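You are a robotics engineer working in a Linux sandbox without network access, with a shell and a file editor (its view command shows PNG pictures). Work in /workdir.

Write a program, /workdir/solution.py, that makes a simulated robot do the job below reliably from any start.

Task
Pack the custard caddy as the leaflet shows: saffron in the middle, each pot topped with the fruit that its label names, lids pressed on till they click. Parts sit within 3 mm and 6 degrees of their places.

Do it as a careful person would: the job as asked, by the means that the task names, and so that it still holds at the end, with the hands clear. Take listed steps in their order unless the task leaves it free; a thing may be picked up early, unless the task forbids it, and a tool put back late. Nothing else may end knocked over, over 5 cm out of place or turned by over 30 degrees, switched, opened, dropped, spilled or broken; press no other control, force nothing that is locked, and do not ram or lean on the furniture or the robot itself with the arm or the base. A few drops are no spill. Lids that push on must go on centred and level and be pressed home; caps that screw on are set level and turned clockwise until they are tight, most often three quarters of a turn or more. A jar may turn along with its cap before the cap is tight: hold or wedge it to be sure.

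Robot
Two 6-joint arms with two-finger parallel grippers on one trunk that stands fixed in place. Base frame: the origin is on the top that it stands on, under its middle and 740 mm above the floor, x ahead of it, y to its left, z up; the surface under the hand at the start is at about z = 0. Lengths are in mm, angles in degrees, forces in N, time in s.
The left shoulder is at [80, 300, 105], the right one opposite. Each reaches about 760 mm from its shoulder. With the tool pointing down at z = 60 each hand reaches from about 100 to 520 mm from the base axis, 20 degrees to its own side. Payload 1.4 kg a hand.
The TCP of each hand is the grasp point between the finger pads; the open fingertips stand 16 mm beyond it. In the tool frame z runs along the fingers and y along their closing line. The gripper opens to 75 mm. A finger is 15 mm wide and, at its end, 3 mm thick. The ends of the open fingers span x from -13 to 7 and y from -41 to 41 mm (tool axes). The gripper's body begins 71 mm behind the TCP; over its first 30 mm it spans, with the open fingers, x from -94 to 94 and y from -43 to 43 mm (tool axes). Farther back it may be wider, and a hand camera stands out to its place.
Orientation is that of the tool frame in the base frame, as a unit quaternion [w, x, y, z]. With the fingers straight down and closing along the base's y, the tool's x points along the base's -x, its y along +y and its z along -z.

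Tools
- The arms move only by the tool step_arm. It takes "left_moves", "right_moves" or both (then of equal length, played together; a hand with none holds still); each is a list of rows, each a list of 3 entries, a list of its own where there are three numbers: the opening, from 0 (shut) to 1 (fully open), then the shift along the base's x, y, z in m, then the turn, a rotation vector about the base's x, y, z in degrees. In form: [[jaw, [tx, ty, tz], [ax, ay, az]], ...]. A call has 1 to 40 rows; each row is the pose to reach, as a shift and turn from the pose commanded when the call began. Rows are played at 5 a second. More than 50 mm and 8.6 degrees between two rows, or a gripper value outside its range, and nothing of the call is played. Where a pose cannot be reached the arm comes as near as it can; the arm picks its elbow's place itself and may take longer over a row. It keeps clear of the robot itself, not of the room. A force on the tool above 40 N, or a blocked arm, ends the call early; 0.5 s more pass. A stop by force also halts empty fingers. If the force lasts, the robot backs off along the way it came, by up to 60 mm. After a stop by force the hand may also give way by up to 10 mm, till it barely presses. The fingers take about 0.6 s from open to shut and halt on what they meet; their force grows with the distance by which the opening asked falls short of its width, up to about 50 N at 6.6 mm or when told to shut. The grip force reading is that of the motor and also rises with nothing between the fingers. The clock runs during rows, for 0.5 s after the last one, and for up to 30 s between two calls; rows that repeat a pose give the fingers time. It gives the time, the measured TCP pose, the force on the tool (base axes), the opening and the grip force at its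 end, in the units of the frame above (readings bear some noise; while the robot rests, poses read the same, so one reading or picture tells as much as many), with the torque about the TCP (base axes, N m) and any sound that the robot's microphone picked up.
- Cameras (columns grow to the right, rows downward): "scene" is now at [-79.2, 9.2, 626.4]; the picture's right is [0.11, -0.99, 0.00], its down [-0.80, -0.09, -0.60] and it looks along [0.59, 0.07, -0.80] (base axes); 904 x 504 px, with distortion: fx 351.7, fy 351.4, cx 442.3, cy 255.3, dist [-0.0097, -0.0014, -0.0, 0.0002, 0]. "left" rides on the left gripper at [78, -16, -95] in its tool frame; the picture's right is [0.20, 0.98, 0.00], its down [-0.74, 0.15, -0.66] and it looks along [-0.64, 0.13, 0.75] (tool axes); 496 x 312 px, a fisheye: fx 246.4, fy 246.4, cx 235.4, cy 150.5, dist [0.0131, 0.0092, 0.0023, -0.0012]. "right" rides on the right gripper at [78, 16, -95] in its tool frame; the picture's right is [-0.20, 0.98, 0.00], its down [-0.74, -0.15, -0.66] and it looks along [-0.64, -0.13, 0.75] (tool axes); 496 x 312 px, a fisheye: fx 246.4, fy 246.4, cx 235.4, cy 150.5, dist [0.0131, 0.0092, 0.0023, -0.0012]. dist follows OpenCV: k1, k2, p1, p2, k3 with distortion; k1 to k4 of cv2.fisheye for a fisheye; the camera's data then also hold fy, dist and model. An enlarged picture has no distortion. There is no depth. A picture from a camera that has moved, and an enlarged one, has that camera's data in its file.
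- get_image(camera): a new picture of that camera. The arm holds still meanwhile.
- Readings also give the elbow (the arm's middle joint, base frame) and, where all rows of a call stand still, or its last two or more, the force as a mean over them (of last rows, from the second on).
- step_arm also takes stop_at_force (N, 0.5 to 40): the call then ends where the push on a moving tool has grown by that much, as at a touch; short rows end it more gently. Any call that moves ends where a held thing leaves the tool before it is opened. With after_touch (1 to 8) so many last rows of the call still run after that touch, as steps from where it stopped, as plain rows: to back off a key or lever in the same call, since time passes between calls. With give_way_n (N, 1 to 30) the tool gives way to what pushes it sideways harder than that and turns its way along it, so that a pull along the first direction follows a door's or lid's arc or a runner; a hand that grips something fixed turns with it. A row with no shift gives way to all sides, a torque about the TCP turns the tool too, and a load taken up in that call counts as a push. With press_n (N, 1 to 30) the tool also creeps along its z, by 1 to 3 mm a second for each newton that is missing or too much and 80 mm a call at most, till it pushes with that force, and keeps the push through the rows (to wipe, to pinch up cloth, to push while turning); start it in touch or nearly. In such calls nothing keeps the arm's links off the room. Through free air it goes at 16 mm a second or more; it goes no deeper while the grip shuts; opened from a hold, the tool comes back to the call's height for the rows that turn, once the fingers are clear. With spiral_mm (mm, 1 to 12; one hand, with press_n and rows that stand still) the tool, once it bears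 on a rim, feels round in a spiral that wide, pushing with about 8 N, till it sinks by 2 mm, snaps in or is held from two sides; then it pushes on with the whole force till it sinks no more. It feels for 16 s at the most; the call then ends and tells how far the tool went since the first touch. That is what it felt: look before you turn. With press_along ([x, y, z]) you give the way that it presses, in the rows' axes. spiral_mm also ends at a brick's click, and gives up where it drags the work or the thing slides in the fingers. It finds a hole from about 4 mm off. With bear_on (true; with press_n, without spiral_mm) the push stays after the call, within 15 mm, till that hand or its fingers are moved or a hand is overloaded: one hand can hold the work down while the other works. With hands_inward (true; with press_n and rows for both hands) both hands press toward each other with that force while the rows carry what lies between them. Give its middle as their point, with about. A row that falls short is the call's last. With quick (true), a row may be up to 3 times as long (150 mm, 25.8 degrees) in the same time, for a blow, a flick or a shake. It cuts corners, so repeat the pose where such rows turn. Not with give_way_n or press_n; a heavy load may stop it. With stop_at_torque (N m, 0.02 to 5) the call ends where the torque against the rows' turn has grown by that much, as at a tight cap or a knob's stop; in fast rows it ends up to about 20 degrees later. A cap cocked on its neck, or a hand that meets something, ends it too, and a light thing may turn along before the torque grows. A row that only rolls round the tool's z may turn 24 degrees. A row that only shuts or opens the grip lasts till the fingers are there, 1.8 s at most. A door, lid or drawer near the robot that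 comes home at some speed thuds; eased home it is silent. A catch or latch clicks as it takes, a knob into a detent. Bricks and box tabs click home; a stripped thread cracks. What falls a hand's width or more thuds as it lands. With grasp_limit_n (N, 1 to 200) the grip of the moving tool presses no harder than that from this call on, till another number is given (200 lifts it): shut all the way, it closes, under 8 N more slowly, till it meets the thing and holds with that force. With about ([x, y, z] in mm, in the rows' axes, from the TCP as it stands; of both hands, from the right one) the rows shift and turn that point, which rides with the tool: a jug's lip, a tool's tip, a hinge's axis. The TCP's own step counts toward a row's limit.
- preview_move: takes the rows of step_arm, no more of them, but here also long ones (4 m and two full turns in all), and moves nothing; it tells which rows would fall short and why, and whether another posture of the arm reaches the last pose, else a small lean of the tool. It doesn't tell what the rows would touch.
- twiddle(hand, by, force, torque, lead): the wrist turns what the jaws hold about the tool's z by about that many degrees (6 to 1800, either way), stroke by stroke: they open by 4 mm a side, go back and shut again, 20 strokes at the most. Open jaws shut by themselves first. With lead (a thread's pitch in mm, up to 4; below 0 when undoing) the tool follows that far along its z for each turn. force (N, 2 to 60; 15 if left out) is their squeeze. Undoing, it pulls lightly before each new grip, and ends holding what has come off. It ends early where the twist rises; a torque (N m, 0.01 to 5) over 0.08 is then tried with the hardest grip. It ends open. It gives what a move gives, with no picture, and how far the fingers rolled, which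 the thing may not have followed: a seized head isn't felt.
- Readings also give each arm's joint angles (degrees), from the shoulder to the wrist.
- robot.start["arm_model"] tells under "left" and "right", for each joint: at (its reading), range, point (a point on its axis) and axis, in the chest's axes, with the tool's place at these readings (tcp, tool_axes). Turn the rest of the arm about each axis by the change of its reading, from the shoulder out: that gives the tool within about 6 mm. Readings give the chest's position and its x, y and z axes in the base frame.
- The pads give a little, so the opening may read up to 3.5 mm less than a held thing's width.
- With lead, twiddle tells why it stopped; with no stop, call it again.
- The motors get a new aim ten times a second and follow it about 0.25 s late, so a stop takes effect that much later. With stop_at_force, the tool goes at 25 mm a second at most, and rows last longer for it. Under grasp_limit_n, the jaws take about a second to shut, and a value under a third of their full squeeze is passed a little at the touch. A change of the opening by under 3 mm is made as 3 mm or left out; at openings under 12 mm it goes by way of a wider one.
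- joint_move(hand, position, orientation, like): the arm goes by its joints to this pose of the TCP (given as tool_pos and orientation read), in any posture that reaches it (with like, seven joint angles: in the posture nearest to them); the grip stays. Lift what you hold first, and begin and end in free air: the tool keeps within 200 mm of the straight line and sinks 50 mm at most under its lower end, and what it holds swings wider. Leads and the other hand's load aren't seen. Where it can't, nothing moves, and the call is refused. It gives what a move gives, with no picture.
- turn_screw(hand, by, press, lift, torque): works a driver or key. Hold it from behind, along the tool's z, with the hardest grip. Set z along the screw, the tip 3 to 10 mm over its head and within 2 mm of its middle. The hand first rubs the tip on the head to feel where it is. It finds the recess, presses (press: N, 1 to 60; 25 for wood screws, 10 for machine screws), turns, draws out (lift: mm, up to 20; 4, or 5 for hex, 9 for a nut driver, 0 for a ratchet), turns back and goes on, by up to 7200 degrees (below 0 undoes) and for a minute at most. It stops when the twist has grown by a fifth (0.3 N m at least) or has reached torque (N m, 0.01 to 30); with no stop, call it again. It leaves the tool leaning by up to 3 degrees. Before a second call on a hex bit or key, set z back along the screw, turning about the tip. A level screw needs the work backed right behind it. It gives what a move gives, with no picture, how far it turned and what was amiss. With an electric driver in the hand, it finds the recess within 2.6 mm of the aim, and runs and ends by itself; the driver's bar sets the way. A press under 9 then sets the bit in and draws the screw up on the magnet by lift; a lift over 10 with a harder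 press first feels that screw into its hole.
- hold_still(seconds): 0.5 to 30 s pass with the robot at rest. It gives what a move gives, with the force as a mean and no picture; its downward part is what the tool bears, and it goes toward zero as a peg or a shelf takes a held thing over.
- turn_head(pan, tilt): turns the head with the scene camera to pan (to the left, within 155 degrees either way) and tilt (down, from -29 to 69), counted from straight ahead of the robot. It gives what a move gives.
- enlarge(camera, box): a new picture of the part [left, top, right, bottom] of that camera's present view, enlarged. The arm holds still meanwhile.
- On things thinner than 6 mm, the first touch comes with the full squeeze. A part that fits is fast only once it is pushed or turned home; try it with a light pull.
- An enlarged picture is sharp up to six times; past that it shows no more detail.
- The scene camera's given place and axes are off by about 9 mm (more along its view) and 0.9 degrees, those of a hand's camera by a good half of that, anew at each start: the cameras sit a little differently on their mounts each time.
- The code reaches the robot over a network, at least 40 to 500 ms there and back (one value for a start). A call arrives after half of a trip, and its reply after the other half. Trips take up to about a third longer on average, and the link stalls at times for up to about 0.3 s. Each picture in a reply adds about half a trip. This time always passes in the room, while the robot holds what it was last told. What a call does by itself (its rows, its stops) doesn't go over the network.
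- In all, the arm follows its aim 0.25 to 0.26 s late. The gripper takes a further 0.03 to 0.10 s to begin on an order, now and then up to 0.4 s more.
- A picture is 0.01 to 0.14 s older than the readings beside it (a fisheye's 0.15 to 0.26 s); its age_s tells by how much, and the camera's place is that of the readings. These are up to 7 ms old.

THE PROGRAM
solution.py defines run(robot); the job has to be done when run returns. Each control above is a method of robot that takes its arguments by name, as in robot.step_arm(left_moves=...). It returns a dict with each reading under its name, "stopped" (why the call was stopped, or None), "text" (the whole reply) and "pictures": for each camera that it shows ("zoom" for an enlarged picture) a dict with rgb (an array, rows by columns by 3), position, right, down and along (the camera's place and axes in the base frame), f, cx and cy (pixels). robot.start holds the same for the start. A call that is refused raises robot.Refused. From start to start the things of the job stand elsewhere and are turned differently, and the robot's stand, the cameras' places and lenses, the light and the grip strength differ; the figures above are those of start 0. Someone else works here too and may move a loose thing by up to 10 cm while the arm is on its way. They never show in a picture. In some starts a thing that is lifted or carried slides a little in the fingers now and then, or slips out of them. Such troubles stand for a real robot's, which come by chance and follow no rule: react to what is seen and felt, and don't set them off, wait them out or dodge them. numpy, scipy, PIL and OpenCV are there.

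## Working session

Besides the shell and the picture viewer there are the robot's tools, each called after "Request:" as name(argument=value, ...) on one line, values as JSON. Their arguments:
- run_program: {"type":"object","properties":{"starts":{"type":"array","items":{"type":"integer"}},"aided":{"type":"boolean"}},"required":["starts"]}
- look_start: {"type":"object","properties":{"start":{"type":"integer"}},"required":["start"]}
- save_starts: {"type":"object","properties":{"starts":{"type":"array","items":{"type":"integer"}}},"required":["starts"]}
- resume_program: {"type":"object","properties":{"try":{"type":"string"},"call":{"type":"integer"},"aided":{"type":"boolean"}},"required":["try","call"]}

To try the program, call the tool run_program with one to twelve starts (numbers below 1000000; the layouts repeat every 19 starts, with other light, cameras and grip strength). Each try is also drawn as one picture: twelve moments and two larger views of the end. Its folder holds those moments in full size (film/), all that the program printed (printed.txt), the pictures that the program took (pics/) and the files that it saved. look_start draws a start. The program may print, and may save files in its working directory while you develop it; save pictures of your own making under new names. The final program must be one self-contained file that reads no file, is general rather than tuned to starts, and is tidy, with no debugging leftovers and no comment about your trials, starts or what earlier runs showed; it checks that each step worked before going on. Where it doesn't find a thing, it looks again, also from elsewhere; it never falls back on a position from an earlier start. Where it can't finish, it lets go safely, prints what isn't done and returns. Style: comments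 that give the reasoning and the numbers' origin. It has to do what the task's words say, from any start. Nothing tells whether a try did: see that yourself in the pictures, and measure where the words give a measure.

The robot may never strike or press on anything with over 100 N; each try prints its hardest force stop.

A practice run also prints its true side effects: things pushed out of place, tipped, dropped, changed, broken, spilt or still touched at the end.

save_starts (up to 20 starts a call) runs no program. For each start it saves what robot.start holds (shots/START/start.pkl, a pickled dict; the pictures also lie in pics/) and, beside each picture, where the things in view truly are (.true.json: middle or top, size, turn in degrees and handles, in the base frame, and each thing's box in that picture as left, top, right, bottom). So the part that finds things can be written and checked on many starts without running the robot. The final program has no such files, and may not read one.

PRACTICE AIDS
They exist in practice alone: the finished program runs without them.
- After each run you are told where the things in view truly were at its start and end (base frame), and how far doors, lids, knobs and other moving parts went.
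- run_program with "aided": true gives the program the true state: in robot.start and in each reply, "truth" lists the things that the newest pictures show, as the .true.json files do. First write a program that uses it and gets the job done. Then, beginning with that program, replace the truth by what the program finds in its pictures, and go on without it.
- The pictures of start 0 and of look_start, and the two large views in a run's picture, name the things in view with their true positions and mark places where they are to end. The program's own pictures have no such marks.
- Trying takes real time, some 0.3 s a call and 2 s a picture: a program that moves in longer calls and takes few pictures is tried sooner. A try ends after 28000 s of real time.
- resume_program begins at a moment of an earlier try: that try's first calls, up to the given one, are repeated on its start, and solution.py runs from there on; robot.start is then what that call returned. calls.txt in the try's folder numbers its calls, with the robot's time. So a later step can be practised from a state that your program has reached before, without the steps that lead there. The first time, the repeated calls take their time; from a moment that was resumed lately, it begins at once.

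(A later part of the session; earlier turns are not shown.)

View /workdir/shots/0/pics/000_scene.png

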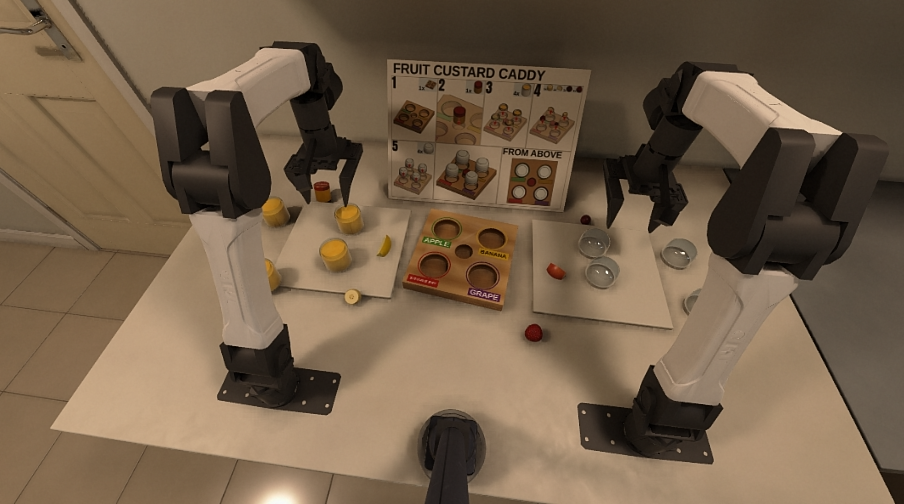

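```bash
cd /workdir; mkdir -p tmp; cat > montage.py <<'E'
import sys, cv2, numpy as np
def montage(files, out, cols=2, crop=None, scale=1.0, labels=None):
    ims=[]
    for i,f in enumerate(files):
        im=cv2.imread(f) if isinstance(f,str) else f.copy()
        if crop: im=im[crop[1]:crop[3],crop[0]:crop[2]]
        if scale!=1: im=cv2.resize(im,None,fx=scale,fy=scale,interpolation=cv2.INTER_CUBIC)
        im=np.ascontiguousarray(im)
        if labels: cv2.putText(im,str(labels[i]),(5,18),0,0.55,(0,255,0),2)
        ims.append(im)
    h=max(i.shape[0] for i in ims); w=max(i.shape[1] for i in ims)
    rows=(len(ims)+cols-1)//cols
    M=np.zeros((rows*h,cols*w,3),np.uint8)
    for i,im in enumerate(ims):
        M[i//cols*h:i//cols*h+im.shape[0], i%cols*w:i%cols*w+im.shape[1]]=im
    cv2.imwrite(out,M)
E
python3 -c "
from montage import *
for k in range(3):
    ids=list(range(1+6*k,7+6*k))
    montage([f'shots/{i}/pics/000_scene.png' for i in ids], f'tmp/m{k}.png', cols=2, crop=(130,20,800,400), scale=1.4, labels=ids)
"
python3 - <<'E'
import json
for i in range(19):
    d=json.load(open(f'/workdir/shots/{i}/pics/000_scene.true.json'))
    print('---',i)
    for t in d['things']:
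        print('  ',t['name'],t['centre'],t['size'],t['yaw'],t['tilt'],t['foot_top_z'], {k:v for k,v in t.items() if k not in ('name','centre','size','yaw','tilt','foot_top_z','box')})
E
```

```text
--- 0
   custard caddy [363.0, 12.0, 15.0] [200.0, 205.0, 29.0] -98.0 0 [0.0, 29.0] {}
   saffron tin [507.0, 365.0, 24.0] [36.0, 36.0, 39.0] 95.0 20 [-1.0, 49.0] {}
   custard pot [252.0, 399.0, 37.0] [56.0, 56.0, 53.0] -126.0 0 [10.0, 63.0] {}
   custard pot [318.0, 271.0, 37.0] [56.0, 56.0, 53.0] 90.0 0 [10.0, 63.0] {}
   custard pot [428.0, 454.0, 27.0] [56.0, 56.0, 53.0] 8.0 0 [0.0, 53.0] {}
   custard pot [418.0, 271.0, 37.0] [56.0, 56.0, 53.0] 90.0 0 [10.0, 63.0] {}
   ripe strawberry [203.0, -130.0, 14.0] [31.0, 31.0, 29.0] 112.0 0 [0.0, 29.0] {}
   seedless grape [500.0, -259.0, 11.0] [25.0, 22.0, 22.0] -29.0 0 [0.0, 22.0] {}
   apple piece [344.0, -179.0, 21.0] [36.0, 24.0, 22.0] 54.0 0 [10.0, 32.0] {}
   banana slice [239.0, 218.0, 14.0] [29.0, 29.0, 16.0] 165.0 33 [-2.0, 30.0] {}
   dome lid [345.0, -267.0, 32.0] [59.0, 59.0, 43.0] -3.0 0 [10.0, 53.0] {}
   dome lid [298.0, -455.0, 22.0] [59.0, 59.0, 43.0] 41.0 0 [0.0, 43.0] {}
   dome lid [418.0, -261.0, 32.0] [59.0, 59.0, 43.0] 89.0 0 [10.0, 53.0] {}
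   dome lid [420.0, -441.0, 22.0] [59.0, 59.0, 43.0] 89.0 0 [0.0, 43.0] {}
   pot board [368.0, 275.0, 5.0] [260.0, 240.0, 10.0] -90.0 0 [0.0, 10.0] {}
   lid board [368.0, -264.0, 5.0] [260.0, 240.0, 10.0] -91.0 0 [0.0, 10.0] {}
--- 1
   custard caddy [317.0, -100.0, 15.0] [200.0, 205.0, 29.0] -90.0 0 [0.0, 29.0] {}
   saffron tin [234.0, 286.0, 30.0] [36.0, 36.0, 39.0] -171.0 0 [10.0, 49.0] {}
   custard pot [177.0, 111.0, 32.0] [56.0, 56.0, 53.0] 10.0 14 [-2.0, 66.0] {}
   custard pot [289.0, 169.0, 37.0] [56.0, 56.0, 53.0] 169.0 0 [10.0, 63.0] {}
   custard pot [160.0, 211.0, 27.0] [56.0, 56.0, 53.0] 101.0 0 [0.0, 53.0] {}
   custard pot [368.0, 171.0, 37.0] [56.0, 56.0, 53.0] 90.0 0 [10.0, 63.0] {}
   ripe strawberry [147.0, -181.0, 14.0] [31.0, 31.0, 29.0] 153.0 0 [0.0, 29.0] {}
   seedless grape [161.0, -249.0, 11.0] [25.0, 22.0, 22.0] 36.0 0 [0.0, 22.0] {}
   apple piece [238.0, -302.0, 21.0] [36.0, 24.0, 22.0] -143.0 0 [10.0, 32.0] {}
   banana slice [235.0, 34.0, 13.0] [29.0, 29.0, 16.0] 9.0 27 [-2.0, 28.0] {}
   dome lid [262.0, -424.0, 32.0] [59.0, 59.0, 43.0] 98.0 0 [10.0, 53.0] {}
   dome lid [297.0, -576.0, 27.0] [59.0, 59.0, 43.0] 19.0 11 [-2.0, 55.0] {}
   dome lid [373.0, -417.0, 32.0] [59.0, 59.0, 43.0] 87.0 0 [10.0, 53.0] {}
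   dome lid [390.0, -500.0, 32.0] [59.0, 59.0, 43.0] -113.0 0 [10.0, 53.0] {}
   pot board [318.0, 175.0, 5.0] [260.0, 240.0, 10.0] -90.0 0 [0.0, 10.0] {}
   lid board [323.0, -419.0, 5.0] [260.0, 240.0, 10.0] -93.0 0 [0.0, 10.0] {}
--- 2
   custard caddy [335.0, -17.0, 15.0] [200.0, 205.0, 29.0] -89.0 0 [0.0, 29.0] {}
   saffron tin [232.0, 136.0, 24.0] [36.0, 36.0, 39.0] 38.0 20 [-2.0, 50.0] {}
   custard pot [339.0, 425.0, 32.0] [56.0, 56.0, 53.0] 64.0 15 [-3.0, 67.0] {}
   custard pot [318.0, 271.0, 37.0] [56.0, 56.0, 53.0] 90.0 0 [10.0, 63.0] {}
   custard pot [254.0, 436.0, 27.0] [56.0, 56.0, 53.0] 91.0 0 [0.0, 53.0] {}
   custard pot [400.0, 321.0, 37.0] [56.0, 56.0, 53.0] -125.0 0 [10.0, 63.0] {}
   ripe strawberry [194.0, -152.0, 14.0] [31.0, 31.0, 29.0] -59.0 0 [0.0, 29.0] {}
   seedless grape [212.0, -403.0, 11.0] [25.0, 22.0, 22.0] -156.0 138 [-7.0, 30.0] {}
   apple piece [464.0, -339.0, 21.0] [36.0, 24.0, 22.0] -144.0 0 [10.0, 32.0] {}
   banana slice [229.0, 224.0, 8.0] [29.0, 29.0, 16.0] -175.0 0 [0.0, 16.0] {}
   dome lid [318.0, -271.0, 32.0] [59.0, 59.0, 43.0] 90.0 0 [10.0, 53.0] {}
   dome lid [225.0, -254.0, 27.0] [59.0, 59.0, 43.0] -10.0 12 [-1.0, 55.0] {}
   dome lid [395.0, -299.0, 32.0] [59.0, 59.0, 43.0] -176.0 0 [10.0, 53.0] {}
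   dome lid [322.0, -445.0, 22.0] [59.0, 59.0, 43.0] 74.0 0 [0.0, 43.0] {}
   pot board [368.0, 275.0, 5.0] [260.0, 240.0, 10.0] -90.0 0 [0.0, 10.0] {}
   lid board [368.0, -275.0, 5.0] [260.0, 240.0, 10.0] -90.0 0 [0.0, 10.0] {}
--- 3
   custard caddy [363.0, 14.0, 15.0] [200.0, 205.0, 29.0] -91.0 0 [0.0, 29.0] {}
   saffron tin [390.0, 449.0, 20.0] [36.0, 36.0, 39.0] 40.0 0 [0.0, 39.0] {}
   custard pot [433.0, 356.0, 37.0] [56.0, 56.0, 53.0] -167.0 0 [10.0, 63.0] {}
   custard pot [324.0, 273.0, 37.0] [56.0, 56.0, 53.0] 91.0 0 [10.0, 63.0] {}
   custard pot [222.0, 379.0, 31.0] [56.0, 56.0, 53.0] 118.0 10 [-2.0, 64.0] {}
   custard pot [424.0, 274.0, 37.0] [56.0, 56.0, 53.0] 91.0 0 [10.0, 63.0] {}
   ripe strawberry [225.0, -103.0, 14.0] [31.0, 31.0, 29.0] 10.0 0 [0.0, 29.0] {}
   seedless grape [342.0, -161.0, 21.0] [25.0, 22.0, 22.0] 149.0 0 [10.0, 32.0] {}
   apple piece [254.0, -193.0, 21.0] [36.0, 24.0, 22.0] -147.0 0 [10.0, 32.0] {}
   banana slice [476.0, 206.0, 18.0] [29.0, 29.0, 16.0] 97.0 0 [10.0, 26.0] {}
   dome lid [312.0, -320.0, 32.0] [59.0, 59.0, 43.0] -16.0 0 [10.0, 53.0] {}
   dome lid [314.0, -423.0, 29.0] [59.0, 59.0, 43.0] -79.0 18 [-2.0, 60.0] {}
   dome lid [409.0, -331.0, 32.0] [59.0, 59.0, 43.0] 77.0 0 [10.0, 53.0] {}
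   dome lid [498.0, -275.0, 27.0] [59.0, 59.0, 43.0] 10.0 12 [-1.0, 55.0] {}
   lid board [355.0, -283.0, 5.0] [260.0, 240.0, 10.0] -90.0 0 [0.0, 10.0] {}
   pot board [374.0, 277.0, 5.0] [260.0, 240.0, 10.0] -89.0 0 [0.0, 10.0] {}
--- 4
   custard caddy [362.0, -56.0, 15.0] [200.0, 205.0, 29.0] -93.0 0 [0.0, 29.0] {}
   saffron tin [372.0, 399.0, 20.0] [36.0, 36.0, 39.0] 7.0 0 [0.0, 39.0] {}
   custard pot [252.0, 318.0, 37.0] [56.0, 56.0, 53.0] 38.0 0 [10.0, 63.0] {}
   custard pot [318.0, 221.0, 37.0] [56.0, 56.0, 53.0] 90.0 0 [10.0, 63.0] {}
   custard pot [447.0, 324.0, 37.0] [56.0, 56.0, 53.0] 102.0 0 [10.0, 63.0] {}
   custard pot [409.0, 197.0, 37.0] [56.0, 56.0, 53.0] -148.0 0 [10.0, 63.0] {}
   ripe strawberry [188.0, -218.0, 14.0] [31.0, 31.0, 29.0] 104.0 0 [0.0, 29.0] {}
   seedless grape [479.0, -416.0, 21.0] [25.0, 22.0, 22.0] 100.0 0 [10.0, 32.0] {}
   apple piece [445.0, -478.0, 11.0] [36.0, 24.0, 22.0] -21.0 0 [0.0, 22.0] {}
   banana slice [468.0, 76.0, 14.0] [29.0, 29.0, 16.0] 175.0 90 [-6.0, 35.0] {}
   dome lid [314.0, -361.0, 32.0] [59.0, 59.0, 43.0] 70.0 0 [10.0, 53.0] {}
   dome lid [327.0, -477.0, 22.0] [59.0, 59.0, 43.0] 154.0 0 [0.0, 43.0] {}
   dome lid [423.0, -311.0, 32.0] [59.0, 59.0, 43.0] 90.0 0 [10.0, 53.0] {}
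   dome lid [377.0, -216.0, 32.0] [59.0, 59.0, 43.0] 169.0 0 [10.0, 53.0] {}
   lid board [373.0, -315.0, 5.0] [260.0, 240.0, 10.0] -90.0 0 [0.0, 10.0] {}
   pot board [368.0, 225.0, 5.0] [260.0, 240.0, 10.0] -90.0 0 [0.0, 10.0] {}
--- 5
   custard caddy [325.0, -50.0, 15.0] [200.0, 205.0, 29.0] 1.0 0 [0.0, 29.0] {}
   saffron tin [216.0, 181.0, 20.0] [36.0, 36.0, 39.0] -86.0 0 [0.0, 39.0] {}
   custard pot [362.0, 351.0, 37.0] [56.0, 56.0, 53.0] -8.0 0 [10.0, 63.0] {}
   custard pot [318.0, 221.0, 37.0] [56.0, 56.0, 53.0] 90.0 0 [10.0, 63.0] {}
   custard pot [511.0, 275.0, 32.0] [56.0, 56.0, 53.0] 11.0 14 [-2.0, 65.0] {}
   custard pot [418.0, 221.0, 37.0] [56.0, 56.0, 53.0] 90.0 0 [10.0, 63.0] {}
   ripe strawberry [283.0, -241.0, 24.0] [31.0, 31.0, 29.0] 88.0 0 [10.0, 39.0] {}
   seedless grape [463.0, -196.0, 11.0] [25.0, 22.0, 22.0] 17.0 2 [0.0, 23.0] {}
   apple piece [200.0, -253.0, 11.0] [36.0, 24.0, 22.0] 83.0 0 [0.0, 22.0] {}
   banana slice [253.0, 296.0, 18.0] [29.0, 29.0, 16.0] -17.0 0 [10.0, 26.0] {}
   dome lid [322.0, -338.0, 32.0] [59.0, 59.0, 43.0] -166.0 0 [10.0, 53.0] {}
   dome lid [240.0, -471.0, 27.0] [59.0, 59.0, 43.0] -130.0 12 [-1.0, 55.0] {}
   dome lid [410.0, -331.0, 32.0] [59.0, 59.0, 43.0] 88.0 0 [10.0, 53.0] {}
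   dome lid [453.0, -436.0, 32.0] [59.0, 59.0, 43.0] 27.0 0 [10.0, 53.0] {}
   lid board [360.0, -334.0, 5.0] [260.0, 240.0, 10.0] -92.0 0 [0.0, 10.0] {}
   pot board [368.0, 225.0, 5.0] [260.0, 240.0, 10.0] -90.0 0 [0.0, 10.0] {}
--- 6
   custard caddy [364.0, 85.0, 15.0] [200.0, 205.0, 29.0] -84.0 0 [0.0, 29.0] {}
   saffron tin [454.0, -62.0, 30.0] [36.0, 36.0, 39.0] -4.0 0 [10.0, 49.0] {}
   custard pot [289.0, 553.0, 27.0] [56.0, 56.0, 53.0] 175.0 0 [0.0, 53.0] {}
   custard pot [318.0, 387.0, 37.0] [56.0, 56.0, 53.0] -10.0 0 [10.0, 63.0] {}
   custard pot [394.0, 554.0, 27.0] [56.0, 56.0, 53.0] 20.0 0 [0.0, 53.0] {}
   custard pot [422.0, 413.0, 37.0] [56.0, 56.0, 53.0] -113.0 0 [10.0, 63.0] {}
   ripe strawberry [199.0, -100.0, 14.0] [31.0, 31.0, 29.0] -5.0 0 [0.0, 29.0] {}
   seedless grape [373.0, 226.0, 11.0] [25.0, 22.0, 22.0] -179.0 0 [0.0, 22.0] {}
   apple piece [498.0, -217.0, 18.0] [36.0, 24.0, 22.0] 18.0 22 [0.0, 36.0] {}
   banana slice [231.0, 454.0, 14.0] [29.0, 29.0, 16.0] -94.0 90 [-6.0, 35.0] {}
   dome lid [337.0, -214.0, 32.0] [59.0, 59.0, 43.0] -105.0 0 [10.0, 53.0] {}
   dome lid [351.0, -362.0, 22.0] [59.0, 59.0, 43.0] 58.0 0 [0.0, 43.0] {}
   dome lid [418.0, -171.0, 32.0] [59.0, 59.0, 43.0] 90.0 0 [10.0, 53.0] {}
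   dome lid [491.0, -310.0, 27.0] [59.0, 59.0, 43.0] -68.0 11 [-2.0, 56.0] {}
   lemon wedge [368.0, 283.0, 20.0] [50.0, 24.0, 20.0] 175.0 0 [10.0, 31.0] {}
   pot board [368.0, 375.0, 5.0] [260.0, 240.0, 10.0] -90.0 0 [0.0, 10.0] {}
--- 7
   custard caddy [317.0, 50.0, 15.0] [200.0, 205.0, 29.0] -90.0 0 [0.0, 29.0] {}
   saffron tin [211.0, 299.0, 30.0] [36.0, 36.0, 39.0] 140.0 0 [10.0, 49.0] {}
   custard pot [362.0, 453.0, 37.0] [56.0, 56.0, 53.0] -159.0 0 [10.0, 63.0] {}
   custard pot [280.0, 331.0, 37.0] [56.0, 56.0, 53.0] 90.0 0 [10.0, 63.0] {}
   custard pot [471.0, 351.0, 32.0] [56.0, 56.0, 53.0] -100.0 14 [-2.0, 65.0] {}
   custard pot [372.0, 362.0, 37.0] [56.0, 56.0, 53.0] 7.0 0 [10.0, 63.0] {}
   ripe strawberry [140.0, -117.0, 14.0] [31.0, 31.0, 29.0] -11.0 0 [0.0, 29.0] {}
   seedless grape [279.0, -403.0, 11.0] [25.0, 22.0, 22.0] -22.0 0 [0.0, 22.0] {}
   apple piece [367.0, -116.0, 21.0] [36.0, 24.0, 22.0] -113.0 0 [10.0, 32.0] {}
   banana slice [169.0, 134.0, 8.0] [29.0, 29.0, 16.0] -58.0 0 [0.0, 16.0] {}
   dome lid [267.0, -269.0, 32.0] [59.0, 59.0, 43.0] 90.0 0 [10.0, 53.0] {}
   dome lid [362.0, -370.0, 27.0] [59.0, 59.0, 43.0] 149.0 11 [-2.0, 56.0] {}
   dome lid [367.0, -211.0, 32.0] [59.0, 59.0, 43.0] 87.0 0 [10.0, 53.0] {}
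   dome lid [467.0, -281.0, 22.0] [59.0, 59.0, 43.0] -19.0 0 [0.0, 43.0] {}
   lemon wedge [329.0, 242.0, 20.0] [50.0, 24.0, 20.0] 175.0 0 [10.0, 31.0] {}
   pot board [330.0, 335.0, 5.0] [260.0, 240.0, 10.0] -90.0 0 [0.0, 10.0] {}
--- 8
   custard caddy [363.0, -29.0, 15.0] [200.0, 205.0, 29.0] 1.0 0 [0.0, 29.0] {}
   saffron tin [509.0, 297.0, 20.0] [36.0, 36.0, 39.0] -161.0 0 [0.0, 39.0] {}
   custard pot [447.0, 157.0, 37.0] [56.0, 56.0, 53.0] 18.0 0 [10.0, 63.0] {}
   custard pot [318.0, 254.0, 37.0] [56.0, 56.0, 53.0] 87.0 0 [10.0, 63.0] {}
   custard pot [286.0, 382.0, 37.0] [56.0, 56.0, 53.0] -11.0 0 [10.0, 63.0] {}
   custard pot [418.0, 249.0, 37.0] [56.0, 56.0, 53.0] 87.0 0 [10.0, 63.0] {}
   ripe strawberry [288.0, -235.0, 24.0] [31.0, 31.0, 29.0] 90.0 0 [10.0, 39.0] {}
   seedless grape [500.0, -413.0, 11.0] [25.0, 22.0, 22.0] 84.0 0 [0.0, 22.0] {}
   apple piece [413.0, -386.0, 21.0] [36.0, 24.0, 22.0] -88.0 0 [10.0, 32.0] {}
   banana slice [234.0, 219.0, 13.0] [29.0, 29.0, 16.0] -95.0 25 [-1.0, 27.0] {}
   dome lid [318.0, -321.0, 32.0] [59.0, 59.0, 43.0] 90.0 0 [10.0, 53.0] {}
   dome lid [287.0, -420.0, 32.0] [59.0, 59.0, 43.0] 175.0 0 [10.0, 53.0] {}
   dome lid [395.0, -315.0, 32.0] [59.0, 59.0, 43.0] 7.0 0 [10.0, 53.0] {}
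   dome lid [202.0, -189.0, 22.0] [59.0, 59.0, 43.0] -160.0 0 [0.0, 43.0] {}
   pot board [368.0, 256.0, 5.0] [260.0, 240.0, 10.0] -93.0 0 [0.0, 10.0] {}
   lid board [368.0, -325.0, 5.0] [260.0, 240.0, 10.0] -90.0 0 [0.0, 10.0] {}
--- 9
   custard caddy [339.0, 13.0, 15.0] [200.0, 205.0, 29.0] -90.0 0 [0.0, 29.0] {}
   saffron tin [512.0, 404.0, 24.0] [36.0, 36.0, 39.0] 45.0 20 [-2.0, 50.0] {}
   custard pot [299.0, 411.0, 37.0] [56.0, 56.0, 53.0] -40.0 0 [10.0, 63.0] {}
   custard pot [316.0, 276.0, 37.0] [56.0, 56.0, 53.0] 83.0 0 [10.0, 63.0] {}
   custard pot [220.0, 318.0, 27.0] [56.0, 56.0, 53.0] -143.0 0 [0.0, 53.0] {}
   custard pot [415.0, 264.0, 37.0] [56.0, 56.0, 53.0] 83.0 0 [10.0, 63.0] {}
   ripe strawberry [288.0, -185.0, 24.0] [31.0, 31.0, 29.0] 90.0 0 [10.0, 39.0] {}
   seedless grape [520.0, -265.0, 11.0] [25.0, 22.0, 22.0] -58.0 0 [0.0, 22.0] {}
   apple piece [238.0, -250.0, 17.0] [36.0, 24.0, 22.0] 59.0 31 [-3.0, 37.0] {}
   banana slice [288.0, -133.0, 13.0] [29.0, 29.0, 16.0] 29.0 25 [-3.0, 29.0] {}
   dome lid [318.0, -271.0, 32.0] [59.0, 59.0, 43.0] 90.0 0 [10.0, 53.0] {}
   dome lid [369.0, -451.0, 22.0] [59.0, 59.0, 43.0] -117.0 0 [0.0, 43.0] {}
   dome lid [424.0, -232.0, 32.0] [59.0, 59.0, 43.0] -3.0 0 [10.0, 53.0] {}
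   dome lid [468.0, -384.0, 32.0] [59.0, 59.0, 43.0] -151.0 0 [10.0, 53.0] {}
   pot board [366.0, 274.0, 5.0] [260.0, 240.0, 10.0] -97.0 0 [0.0, 10.0] {}
   lid board [368.0, -275.0, 5.0] [260.0, 240.0, 10.0] -90.0 0 [0.0, 10.0] {}
--- 10
   custard caddy [334.0, 102.0, 15.0] [200.0, 205.0, 29.0] -89.0 0 [0.0, 29.0] {}
   saffron tin [271.0, 307.0, 30.0] [36.0, 36.0, 39.0] -114.0 0 [10.0, 49.0] {}
   custard pot [220.0, 404.0, 27.0] [56.0, 56.0, 53.0] -126.0 0 [0.0, 53.0] {}
   custard pot [319.0, 380.0, 37.0] [56.0, 56.0, 53.0] 85.0 0 [10.0, 63.0] {}
   custard pot [415.0, 527.0, 32.0] [56.0, 56.0, 53.0] -121.0 14 [-3.0, 67.0] {}
   custard pot [426.0, 399.0, 37.0] [56.0, 56.0, 53.0] 22.0 0 [10.0, 63.0] {}
   ripe strawberry [191.0, -17.0, 14.0] [31.0, 31.0, 29.0] -44.0 0 [0.0, 29.0] {}
   seedless grape [387.0, -65.0, 11.0] [25.0, 22.0, 22.0] -41.0 0 [0.0, 22.0] {}
   apple piece [247.0, -123.0, 16.0] [36.0, 24.0, 22.0] 59.0 28 [-3.0, 35.0] {}
   banana slice [243.0, 513.0, 8.0] [29.0, 29.0, 16.0] -12.0 0 [0.0, 16.0] {}
   dome lid [329.0, -184.0, 32.0] [59.0, 59.0, 43.0] 84.0 0 [10.0, 53.0] {}
   dome lid [287.0, -366.0, 26.0] [59.0, 59.0, 43.0] 55.0 10 [-2.0, 55.0] {}
   dome lid [422.0, -270.0, 32.0] [59.0, 59.0, 43.0] -55.0 0 [10.0, 53.0] {}
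   dome lid [434.0, -384.0, 22.0] [59.0, 59.0, 43.0] -138.0 0 [0.0, 43.0] {}
   lemon wedge [361.0, 287.0, 20.0] [50.0, 24.0, 20.0] 170.0 0 [10.0, 31.0] {}
   pot board [369.0, 379.0, 5.0] [260.0, 240.0, 10.0] -95.0 0 [0.0, 10.0] {}
--- 11
   custard caddy [367.0, 0.0, 15.0] [200.0, 205.0, 29.0] -90.0 0 [0.0, 29.0] {}
   saffron tin [458.0, 384.0, 30.0] [36.0, 36.0, 39.0] -99.0 0 [10.0, 49.0] {}
   custard pot [535.0, 261.0, 27.0] [56.0, 56.0, 53.0] 66.0 0 [0.0, 53.0] {}
   custard pot [312.0, 290.0, 37.0] [56.0, 56.0, 53.0] -174.0 0 [10.0, 63.0] {}
   custard pot [227.0, 160.0, 32.0] [56.0, 56.0, 53.0] -63.0 14 [-3.0, 67.0] {}
   custard pot [418.0, 271.0, 37.0] [56.0, 56.0, 53.0] 90.0 0 [10.0, 63.0] {}
   ripe strawberry [225.0, -89.0, 14.0] [31.0, 31.0, 29.0] 18.0 0 [0.0, 29.0] {}
   seedless grape [468.0, -125.0, 11.0] [25.0, 22.0, 22.0] 169.0 0 [0.0, 22.0] {}
   apple piece [431.0, -427.0, 11.0] [36.0, 24.0, 22.0] 94.0 0 [0.0, 22.0] {}
   banana slice [218.0, 271.0, 8.0] [29.0, 29.0, 16.0] 165.0 0 [0.0, 16.0] {}
   dome lid [318.0, -271.0, 32.0] [59.0, 59.0, 43.0] 90.0 0 [10.0, 53.0] {}
   dome lid [517.0, -346.0, 26.0] [59.0, 59.0, 43.0] -54.0 10 [-2.0, 55.0] {}
   dome lid [395.0, -314.0, 32.0] [59.0, 59.0, 43.0] 81.0 0 [10.0, 53.0] {}
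   dome lid [238.0, -424.0, 26.0] [59.0, 59.0, 43.0] 61.0 10 [-1.0, 53.0] {}
   pot board [368.0, 275.0, 5.0] [260.0, 240.0, 10.0] -90.0 0 [0.0, 10.0] {}
   lid board [368.0, -275.0, 5.0] [260.0, 240.0, 10.0] -90.0 0 [0.0, 10.0] {}
--- 12
   custard caddy [337.0, 98.0, 15.0] [200.0, 205.0, 29.0] -103.0 0 [0.0, 29.0] {}
   saffron tin [473.0, 261.0, 30.0] [36.0, 36.0, 39.0] -128.0 0 [10.0, 49.0] {}
   custard pot [307.0, 522.0, 33.0] [56.0, 56.0, 53.0] -45.0 16 [-4.0, 69.0] {}
   custard pot [318.0, 371.0, 37.0] [56.0, 56.0, 53.0] 90.0 0 [10.0, 63.0] {}
   custard pot [226.0, 388.0, 32.0] [56.0, 56.0, 53.0] -6.0 14 [-1.0, 65.0] {}
   custard pot [420.0, 390.0, 37.0] [56.0, 56.0, 53.0] -13.0 0 [10.0, 63.0] {}
   ripe strawberry [210.0, -131.0, 14.0] [31.0, 31.0, 29.0] 102.0 0 [0.0, 29.0] {}
   seedless grape [367.0, -87.0, 21.0] [25.0, 22.0, 22.0] 163.0 0 [10.0, 32.0] {}
   apple piece [416.0, -273.0, 21.0] [36.0, 24.0, 22.0] 21.0 0 [10.0, 32.0] {}
   banana slice [214.0, 320.0, 8.0] [29.0, 29.0, 16.0] 124.0 0 [0.0, 16.0] {}
   dome lid [340.0, -189.0, 32.0] [59.0, 59.0, 43.0] -61.0 0 [10.0, 53.0] {}
   dome lid [342.0, -320.0, 29.0] [59.0, 59.0, 43.0] 130.0 17 [-4.0, 62.0] {}
   dome lid [422.0, -170.0, 32.0] [59.0, 59.0, 43.0] 93.0 0 [10.0, 53.0] {}
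   dome lid [509.0, -248.0, 29.0] [59.0, 59.0, 43.0] 157.0 16 [-3.0, 60.0] {}
   lemon wedge [368.0, 283.0, 20.0] [50.0, 24.0, 20.0] 175.0 0 [10.0, 31.0] {}
   pot board [368.0, 375.0, 5.0] [260.0, 240.0, 10.0] -90.0 0 [0.0, 10.0] {}
--- 13
   custard caddy [334.0, 35.0, 15.0] [200.0, 205.0, 29.0] -96.0 0 [0.0, 29.0] {}
   saffron tin [219.0, 225.0, 18.0] [36.0, 36.0, 39.0] -82.0 90 [-7.0, 43.0] {}
   custard pot [323.0, 462.0, 27.0] [56.0, 56.0, 53.0] 44.0 0 [0.0, 53.0] {}
   custard pot [318.0, 298.0, 37.0] [56.0, 56.0, 53.0] 95.0 0 [10.0, 63.0] {}
   custard pot [223.0, 332.0, 32.0] [56.0, 56.0, 53.0] -24.0 14 [-3.0, 67.0] {}
   custard pot [400.0, 302.0, 37.0] [56.0, 56.0, 53.0] 118.0 0 [10.0, 63.0] {}
   ripe strawberry [205.0, -207.0, 14.0] [31.0, 31.0, 29.0] -137.0 0 [0.0, 29.0] {}
   seedless grape [479.0, -129.0, 11.0] [25.0, 22.0, 22.0] 33.0 0 [0.0, 22.0] {}
   apple piece [192.0, -135.0, 11.0] [36.0, 24.0, 22.0] 126.0 0 [0.0, 22.0] {}
   banana slice [449.0, 371.0, 18.0] [29.0, 29.0, 16.0] 93.0 0 [10.0, 26.0] {}
   dome lid [318.0, -271.0, 32.0] [59.0, 59.0, 43.0] 90.0 0 [10.0, 53.0] {}
   dome lid [325.0, -437.0, 22.0] [59.0, 59.0, 43.0] 93.0 0 [0.0, 43.0] {}
   dome lid [418.0, -271.0, 32.0] [59.0, 59.0, 43.0] 90.0 0 [10.0, 53.0] {}
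   dome lid [479.0, -420.0, 27.0] [59.0, 59.0, 43.0] 173.0 12 [-2.0, 56.0] {}
   pot board [368.0, 305.0, 5.0] [260.0, 240.0, 10.0] -85.0 0 [0.0, 10.0] {}
   lid board [368.0, -275.0, 5.0] [260.0, 240.0, 10.0] -90.0 0 [0.0, 10.0] {}
--- 14
   custard caddy [346.0, 10.0, 15.0] [200.0, 205.0, 29.0] -72.0 0 [0.0, 29.0] {}
   saffron tin [370.0, 455.0, 20.0] [36.0, 36.0, 39.0] 173.0 0 [0.0, 39.0] {}
   custard pot [274.0, 222.0, 37.0] [56.0, 56.0, 53.0] 91.0 0 [10.0, 63.0] {}
   custard pot [318.0, 303.0, 37.0] [56.0, 56.0, 53.0] 90.0 0 [10.0, 63.0] {}
   custard pot [526.0, 277.0, 27.0] [56.0, 56.0, 53.0] -12.0 0 [0.0, 53.0] {}
   custard pot [418.0, 303.0, 37.0] [56.0, 56.0, 53.0] 90.0 0 [10.0, 63.0] {}
   ripe strawberry [202.0, -156.0, 14.0] [31.0, 31.0, 29.0] -143.0 0 [0.0, 29.0] {}
   seedless grape [401.0, -371.0, 21.0] [25.0, 22.0, 22.0] -175.0 0 [10.0, 32.0] {}
   apple piece [512.0, -365.0, 11.0] [36.0, 24.0, 22.0] -176.0 0 [0.0, 22.0] {}
   banana slice [460.0, 158.0, 14.0] [29.0, 29.0, 16.0] 176.0 90 [-3.0, 32.0] {}
   dome lid [325.0, -278.0, 32.0] [59.0, 59.0, 43.0] -76.0 0 [10.0, 53.0] {}
   dome lid [521.0, -270.0, 22.0] [59.0, 59.0, 43.0] -143.0 0 [0.0, 43.0] {}
   dome lid [412.0, -279.0, 32.0] [59.0, 59.0, 43.0] 84.0 0 [10.0, 53.0] {}
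   dome lid [372.0, -452.0, 22.0] [59.0, 59.0, 43.0] 40.0 0 [0.0, 43.0] {}
   pot board [368.0, 307.0, 5.0] [260.0, 240.0, 10.0] -90.0 0 [0.0, 10.0] {}
   lid board [363.0, -271.0, 5.0] [260.0, 240.0, 10.0] -91.0 0 [0.0, 10.0] {}
--- 15
   custard caddy [335.0, -2.0, 15.0] [200.0, 205.0, 29.0] -98.0 0 [0.0, 29.0] {}
   saffron tin [224.0, 179.0, 20.0] [36.0, 36.0, 39.0] 83.0 0 [0.0, 39.0] {}
   custard pot [276.0, 440.0, 27.0] [56.0, 56.0, 53.0] -172.0 0 [0.0, 53.0] {}
   custard pot [318.0, 271.0, 37.0] [56.0, 56.0, 53.0] 90.0 0 [10.0, 63.0] {}
   custard pot [506.0, 282.0, 32.0] [56.0, 56.0, 53.0] -33.0 15 [-3.0, 68.0] {}
   custard pot [399.0, 268.0, 37.0] [56.0, 56.0, 53.0] 116.0 0 [10.0, 63.0] {}
   ripe strawberry [210.0, -202.0, 14.0] [31.0, 31.0, 29.0] 138.0 0 [0.0, 29.0] {}
   seedless grape [451.0, -350.0, 21.0] [25.0, 22.0, 22.0] -53.0 0 [10.0, 32.0] {}
   apple piece [502.0, -389.0, 15.0] [36.0, 24.0, 22.0] -103.0 27 [-2.0, 33.0] {}
   banana slice [261.0, 272.0, 18.0] [29.0, 29.0, 16.0] 102.0 0 [10.0, 26.0] {}
   dome lid [328.0, -249.0, 32.0] [59.0, 59.0, 43.0] -87.0 0 [10.0, 53.0] {}
   dome lid [383.0, -414.0, 30.0] [59.0, 59.0, 43.0] -5.0 18 [-1.0, 60.0] {}
   dome lid [418.0, -271.0, 32.0] [59.0, 59.0, 43.0] 90.0 0 [10.0, 53.0] {}
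   dome lid [525.0, -293.0, 22.0] [59.0, 59.0, 43.0] 17.0 0 [0.0, 43.0] {}
   pot board [368.0, 275.0, 5.0] [260.0, 240.0, 10.0] -90.0 0 [0.0, 10.0] {}
   lid board [368.0, -275.0, 5.0] [260.0, 240.0, 10.0] -90.0 0 [0.0, 10.0] {}
--- 16
   custard caddy [314.0, -109.0, 15.0] [200.0, 205.0, 29.0] 177.0 0 [0.0, 29.0] {}
   saffron tin [454.0, 66.0, 30.0] [36.0, 36.0, 39.0] -88.0 0 [10.0, 49.0] {}
   custard pot [414.0, 321.0, 27.0] [56.0, 56.0, 53.0] 153.0 0 [0.0, 53.0] {}
   custard pot [320.0, 148.0, 37.0] [56.0, 56.0, 53.0] 92.0 0 [10.0, 63.0] {}
   custard pot [512.0, 186.0, 32.0] [56.0, 56.0, 53.0] 150.0 13 [-3.0, 66.0] {}
   custard pot [417.0, 199.0, 37.0] [56.0, 56.0, 53.0] 166.0 0 [10.0, 63.0] {}
   ripe strawberry [288.0, -285.0, 24.0] [31.0, 31.0, 29.0] 90.0 0 [10.0, 39.0] {}
   seedless grape [218.0, -378.0, 11.0] [25.0, 22.0, 22.0] -25.0 0 [0.0, 22.0] {}
   apple piece [235.0, -320.0, 16.0] [36.0, 24.0, 22.0] -92.0 30 [0.0, 31.0] {}
   banana slice [235.0, 258.0, 14.0] [29.0, 29.0, 16.0] 75.0 29 [-3.0, 30.0] {}
   dome lid [318.0, -371.0, 32.0] [59.0, 59.0, 43.0] 90.0 0 [10.0, 53.0] {}
   dome lid [354.0, -551.0, 22.0] [59.0, 59.0, 43.0] -101.0 0 [0.0, 43.0] {}
   dome lid [418.0, -371.0, 32.0] [59.0, 59.0, 43.0] 90.0 0 [10.0, 53.0] {}
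   dome lid [354.0, -444.0, 32.0] [59.0, 59.0, 43.0] -179.0 0 [10.0, 53.0] {}
   lid board [368.0, -375.0, 5.0] [260.0, 240.0, 10.0] -90.0 0 [0.0, 10.0] {}
   pot board [370.0, 154.0, 5.0] [260.0, 240.0, 10.0] -88.0 0 [0.0, 10.0] {}
--- 17
   custard caddy [317.0, 0.0, 15.0] [200.0, 205.0, 29.0] -90.0 0 [0.0, 29.0] {}
   saffron tin [214.0, 129.0, 25.0] [36.0, 36.0, 39.0] 175.0 23 [-1.0, 50.0] {}
   custard pot [483.0, 284.0, 27.0] [56.0, 56.0, 53.0] -61.0 0 [0.0, 53.0] {}
   custard pot [268.0, 271.0, 37.0] [56.0, 56.0, 53.0] 90.0 0 [10.0, 63.0] {}
   custard pot [355.0, 416.0, 34.0] [56.0, 56.0, 53.0] 64.0 22 [-4.0, 73.0] {}
   custard pot [361.0, 320.0, 37.0] [56.0, 56.0, 53.0] 13.0 0 [10.0, 63.0] {}
   ripe strawberry [164.0, -107.0, 14.0] [31.0, 31.0, 29.0] 43.0 0 [0.0, 29.0] {}
   seedless grape [221.0, -129.0, 11.0] [25.0, 22.0, 22.0] -79.0 0 [0.0, 22.0] {}
   apple piece [171.0, -162.0, 11.0] [36.0, 24.0, 22.0] 165.0 0 [0.0, 22.0] {}
   banana slice [265.0, 400.0, 18.0] [29.0, 29.0, 16.0] -91.0 0 [10.0, 26.0] {}
   dome lid [268.0, -271.0, 32.0] [59.0, 59.0, 43.0] 90.0 0 [10.0, 53.0] {}
   dome lid [285.0, -399.0, 32.0] [59.0, 59.0, 43.0] -61.0 0 [10.0, 53.0] {}
   dome lid [368.0, -271.0, 32.0] [59.0, 59.0, 43.0] 90.0 0 [10.0, 53.0] {}
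   dome lid [371.0, -160.0, 32.0] [59.0, 59.0, 43.0] -90.0 0 [10.0, 53.0] {}
   pot board [318.0, 275.0, 5.0] [260.0, 240.0, 10.0] -90.0 0 [0.0, 10.0] {}
   lid board [318.0, -275.0, 5.0] [260.0, 240.0, 10.0] -90.0 0 [0.0, 10.0] {}
--- 18
   custard caddy [349.0, 67.0, 15.0] [200.0, 205.0, 29.0] 180.0 0 [0.0, 29.0] {}
   saffron tin [398.0, 233.0, 30.0] [36.0, 36.0, 39.0] -90.0 0 [10.0, 49.0] {}
   custard pot [384.0, 471.0, 33.0] [56.0, 56.0, 53.0] 86.0 17 [-1.0, 67.0] {}
   custard pot [258.0, 311.0, 37.0] [56.0, 56.0, 53.0] 45.0 0 [10.0, 63.0] {}
   custard pot [268.0, 501.0, 27.0] [56.0, 56.0, 53.0] 80.0 0 [0.0, 53.0] {}
   custard pot [368.0, 321.0, 37.0] [56.0, 56.0, 53.0] 90.0 0 [10.0, 63.0] {}
   ripe strawberry [147.0, -161.0, 14.0] [31.0, 31.0, 29.0] -19.0 0 [0.0, 29.0] {}
   seedless grape [207.0, -81.0, 21.0] [25.0, 22.0, 22.0] 168.0 0 [10.0, 32.0] {}
   apple piece [201.0, -140.0, 21.0] [36.0, 24.0, 22.0] 101.0 0 [10.0, 32.0] {}
   dome lid [264.0, -221.0, 32.0] [59.0, 59.0, 43.0] -8.0 0 [10.0, 53.0] {}
   dome lid [234.0, -308.0, 32.0] [59.0, 59.0, 43.0] -55.0 0 [10.0, 53.0] {}
   dome lid [366.0, -201.0, 32.0] [59.0, 59.0, 43.0] 89.0 0 [10.0, 53.0] {}
   dome lid [350.0, -102.0, 32.0] [59.0, 59.0, 43.0] -131.0 0 [10.0, 53.0] {}
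   pot board [318.0, 325.0, 5.0] [260.0, 240.0, 10.0] -90.0 0 [0.0, 10.0] {}
   lemon wedge [318.0, 233.0, 20.0] [50.0, 24.0, 20.0] 175.0 0 [10.0, 31.0] {}
   lid board [315.0, -204.0, 5.0] [260.0, 240.0, 10.0] -91.0 0 [0.0, 10.0] {}
```

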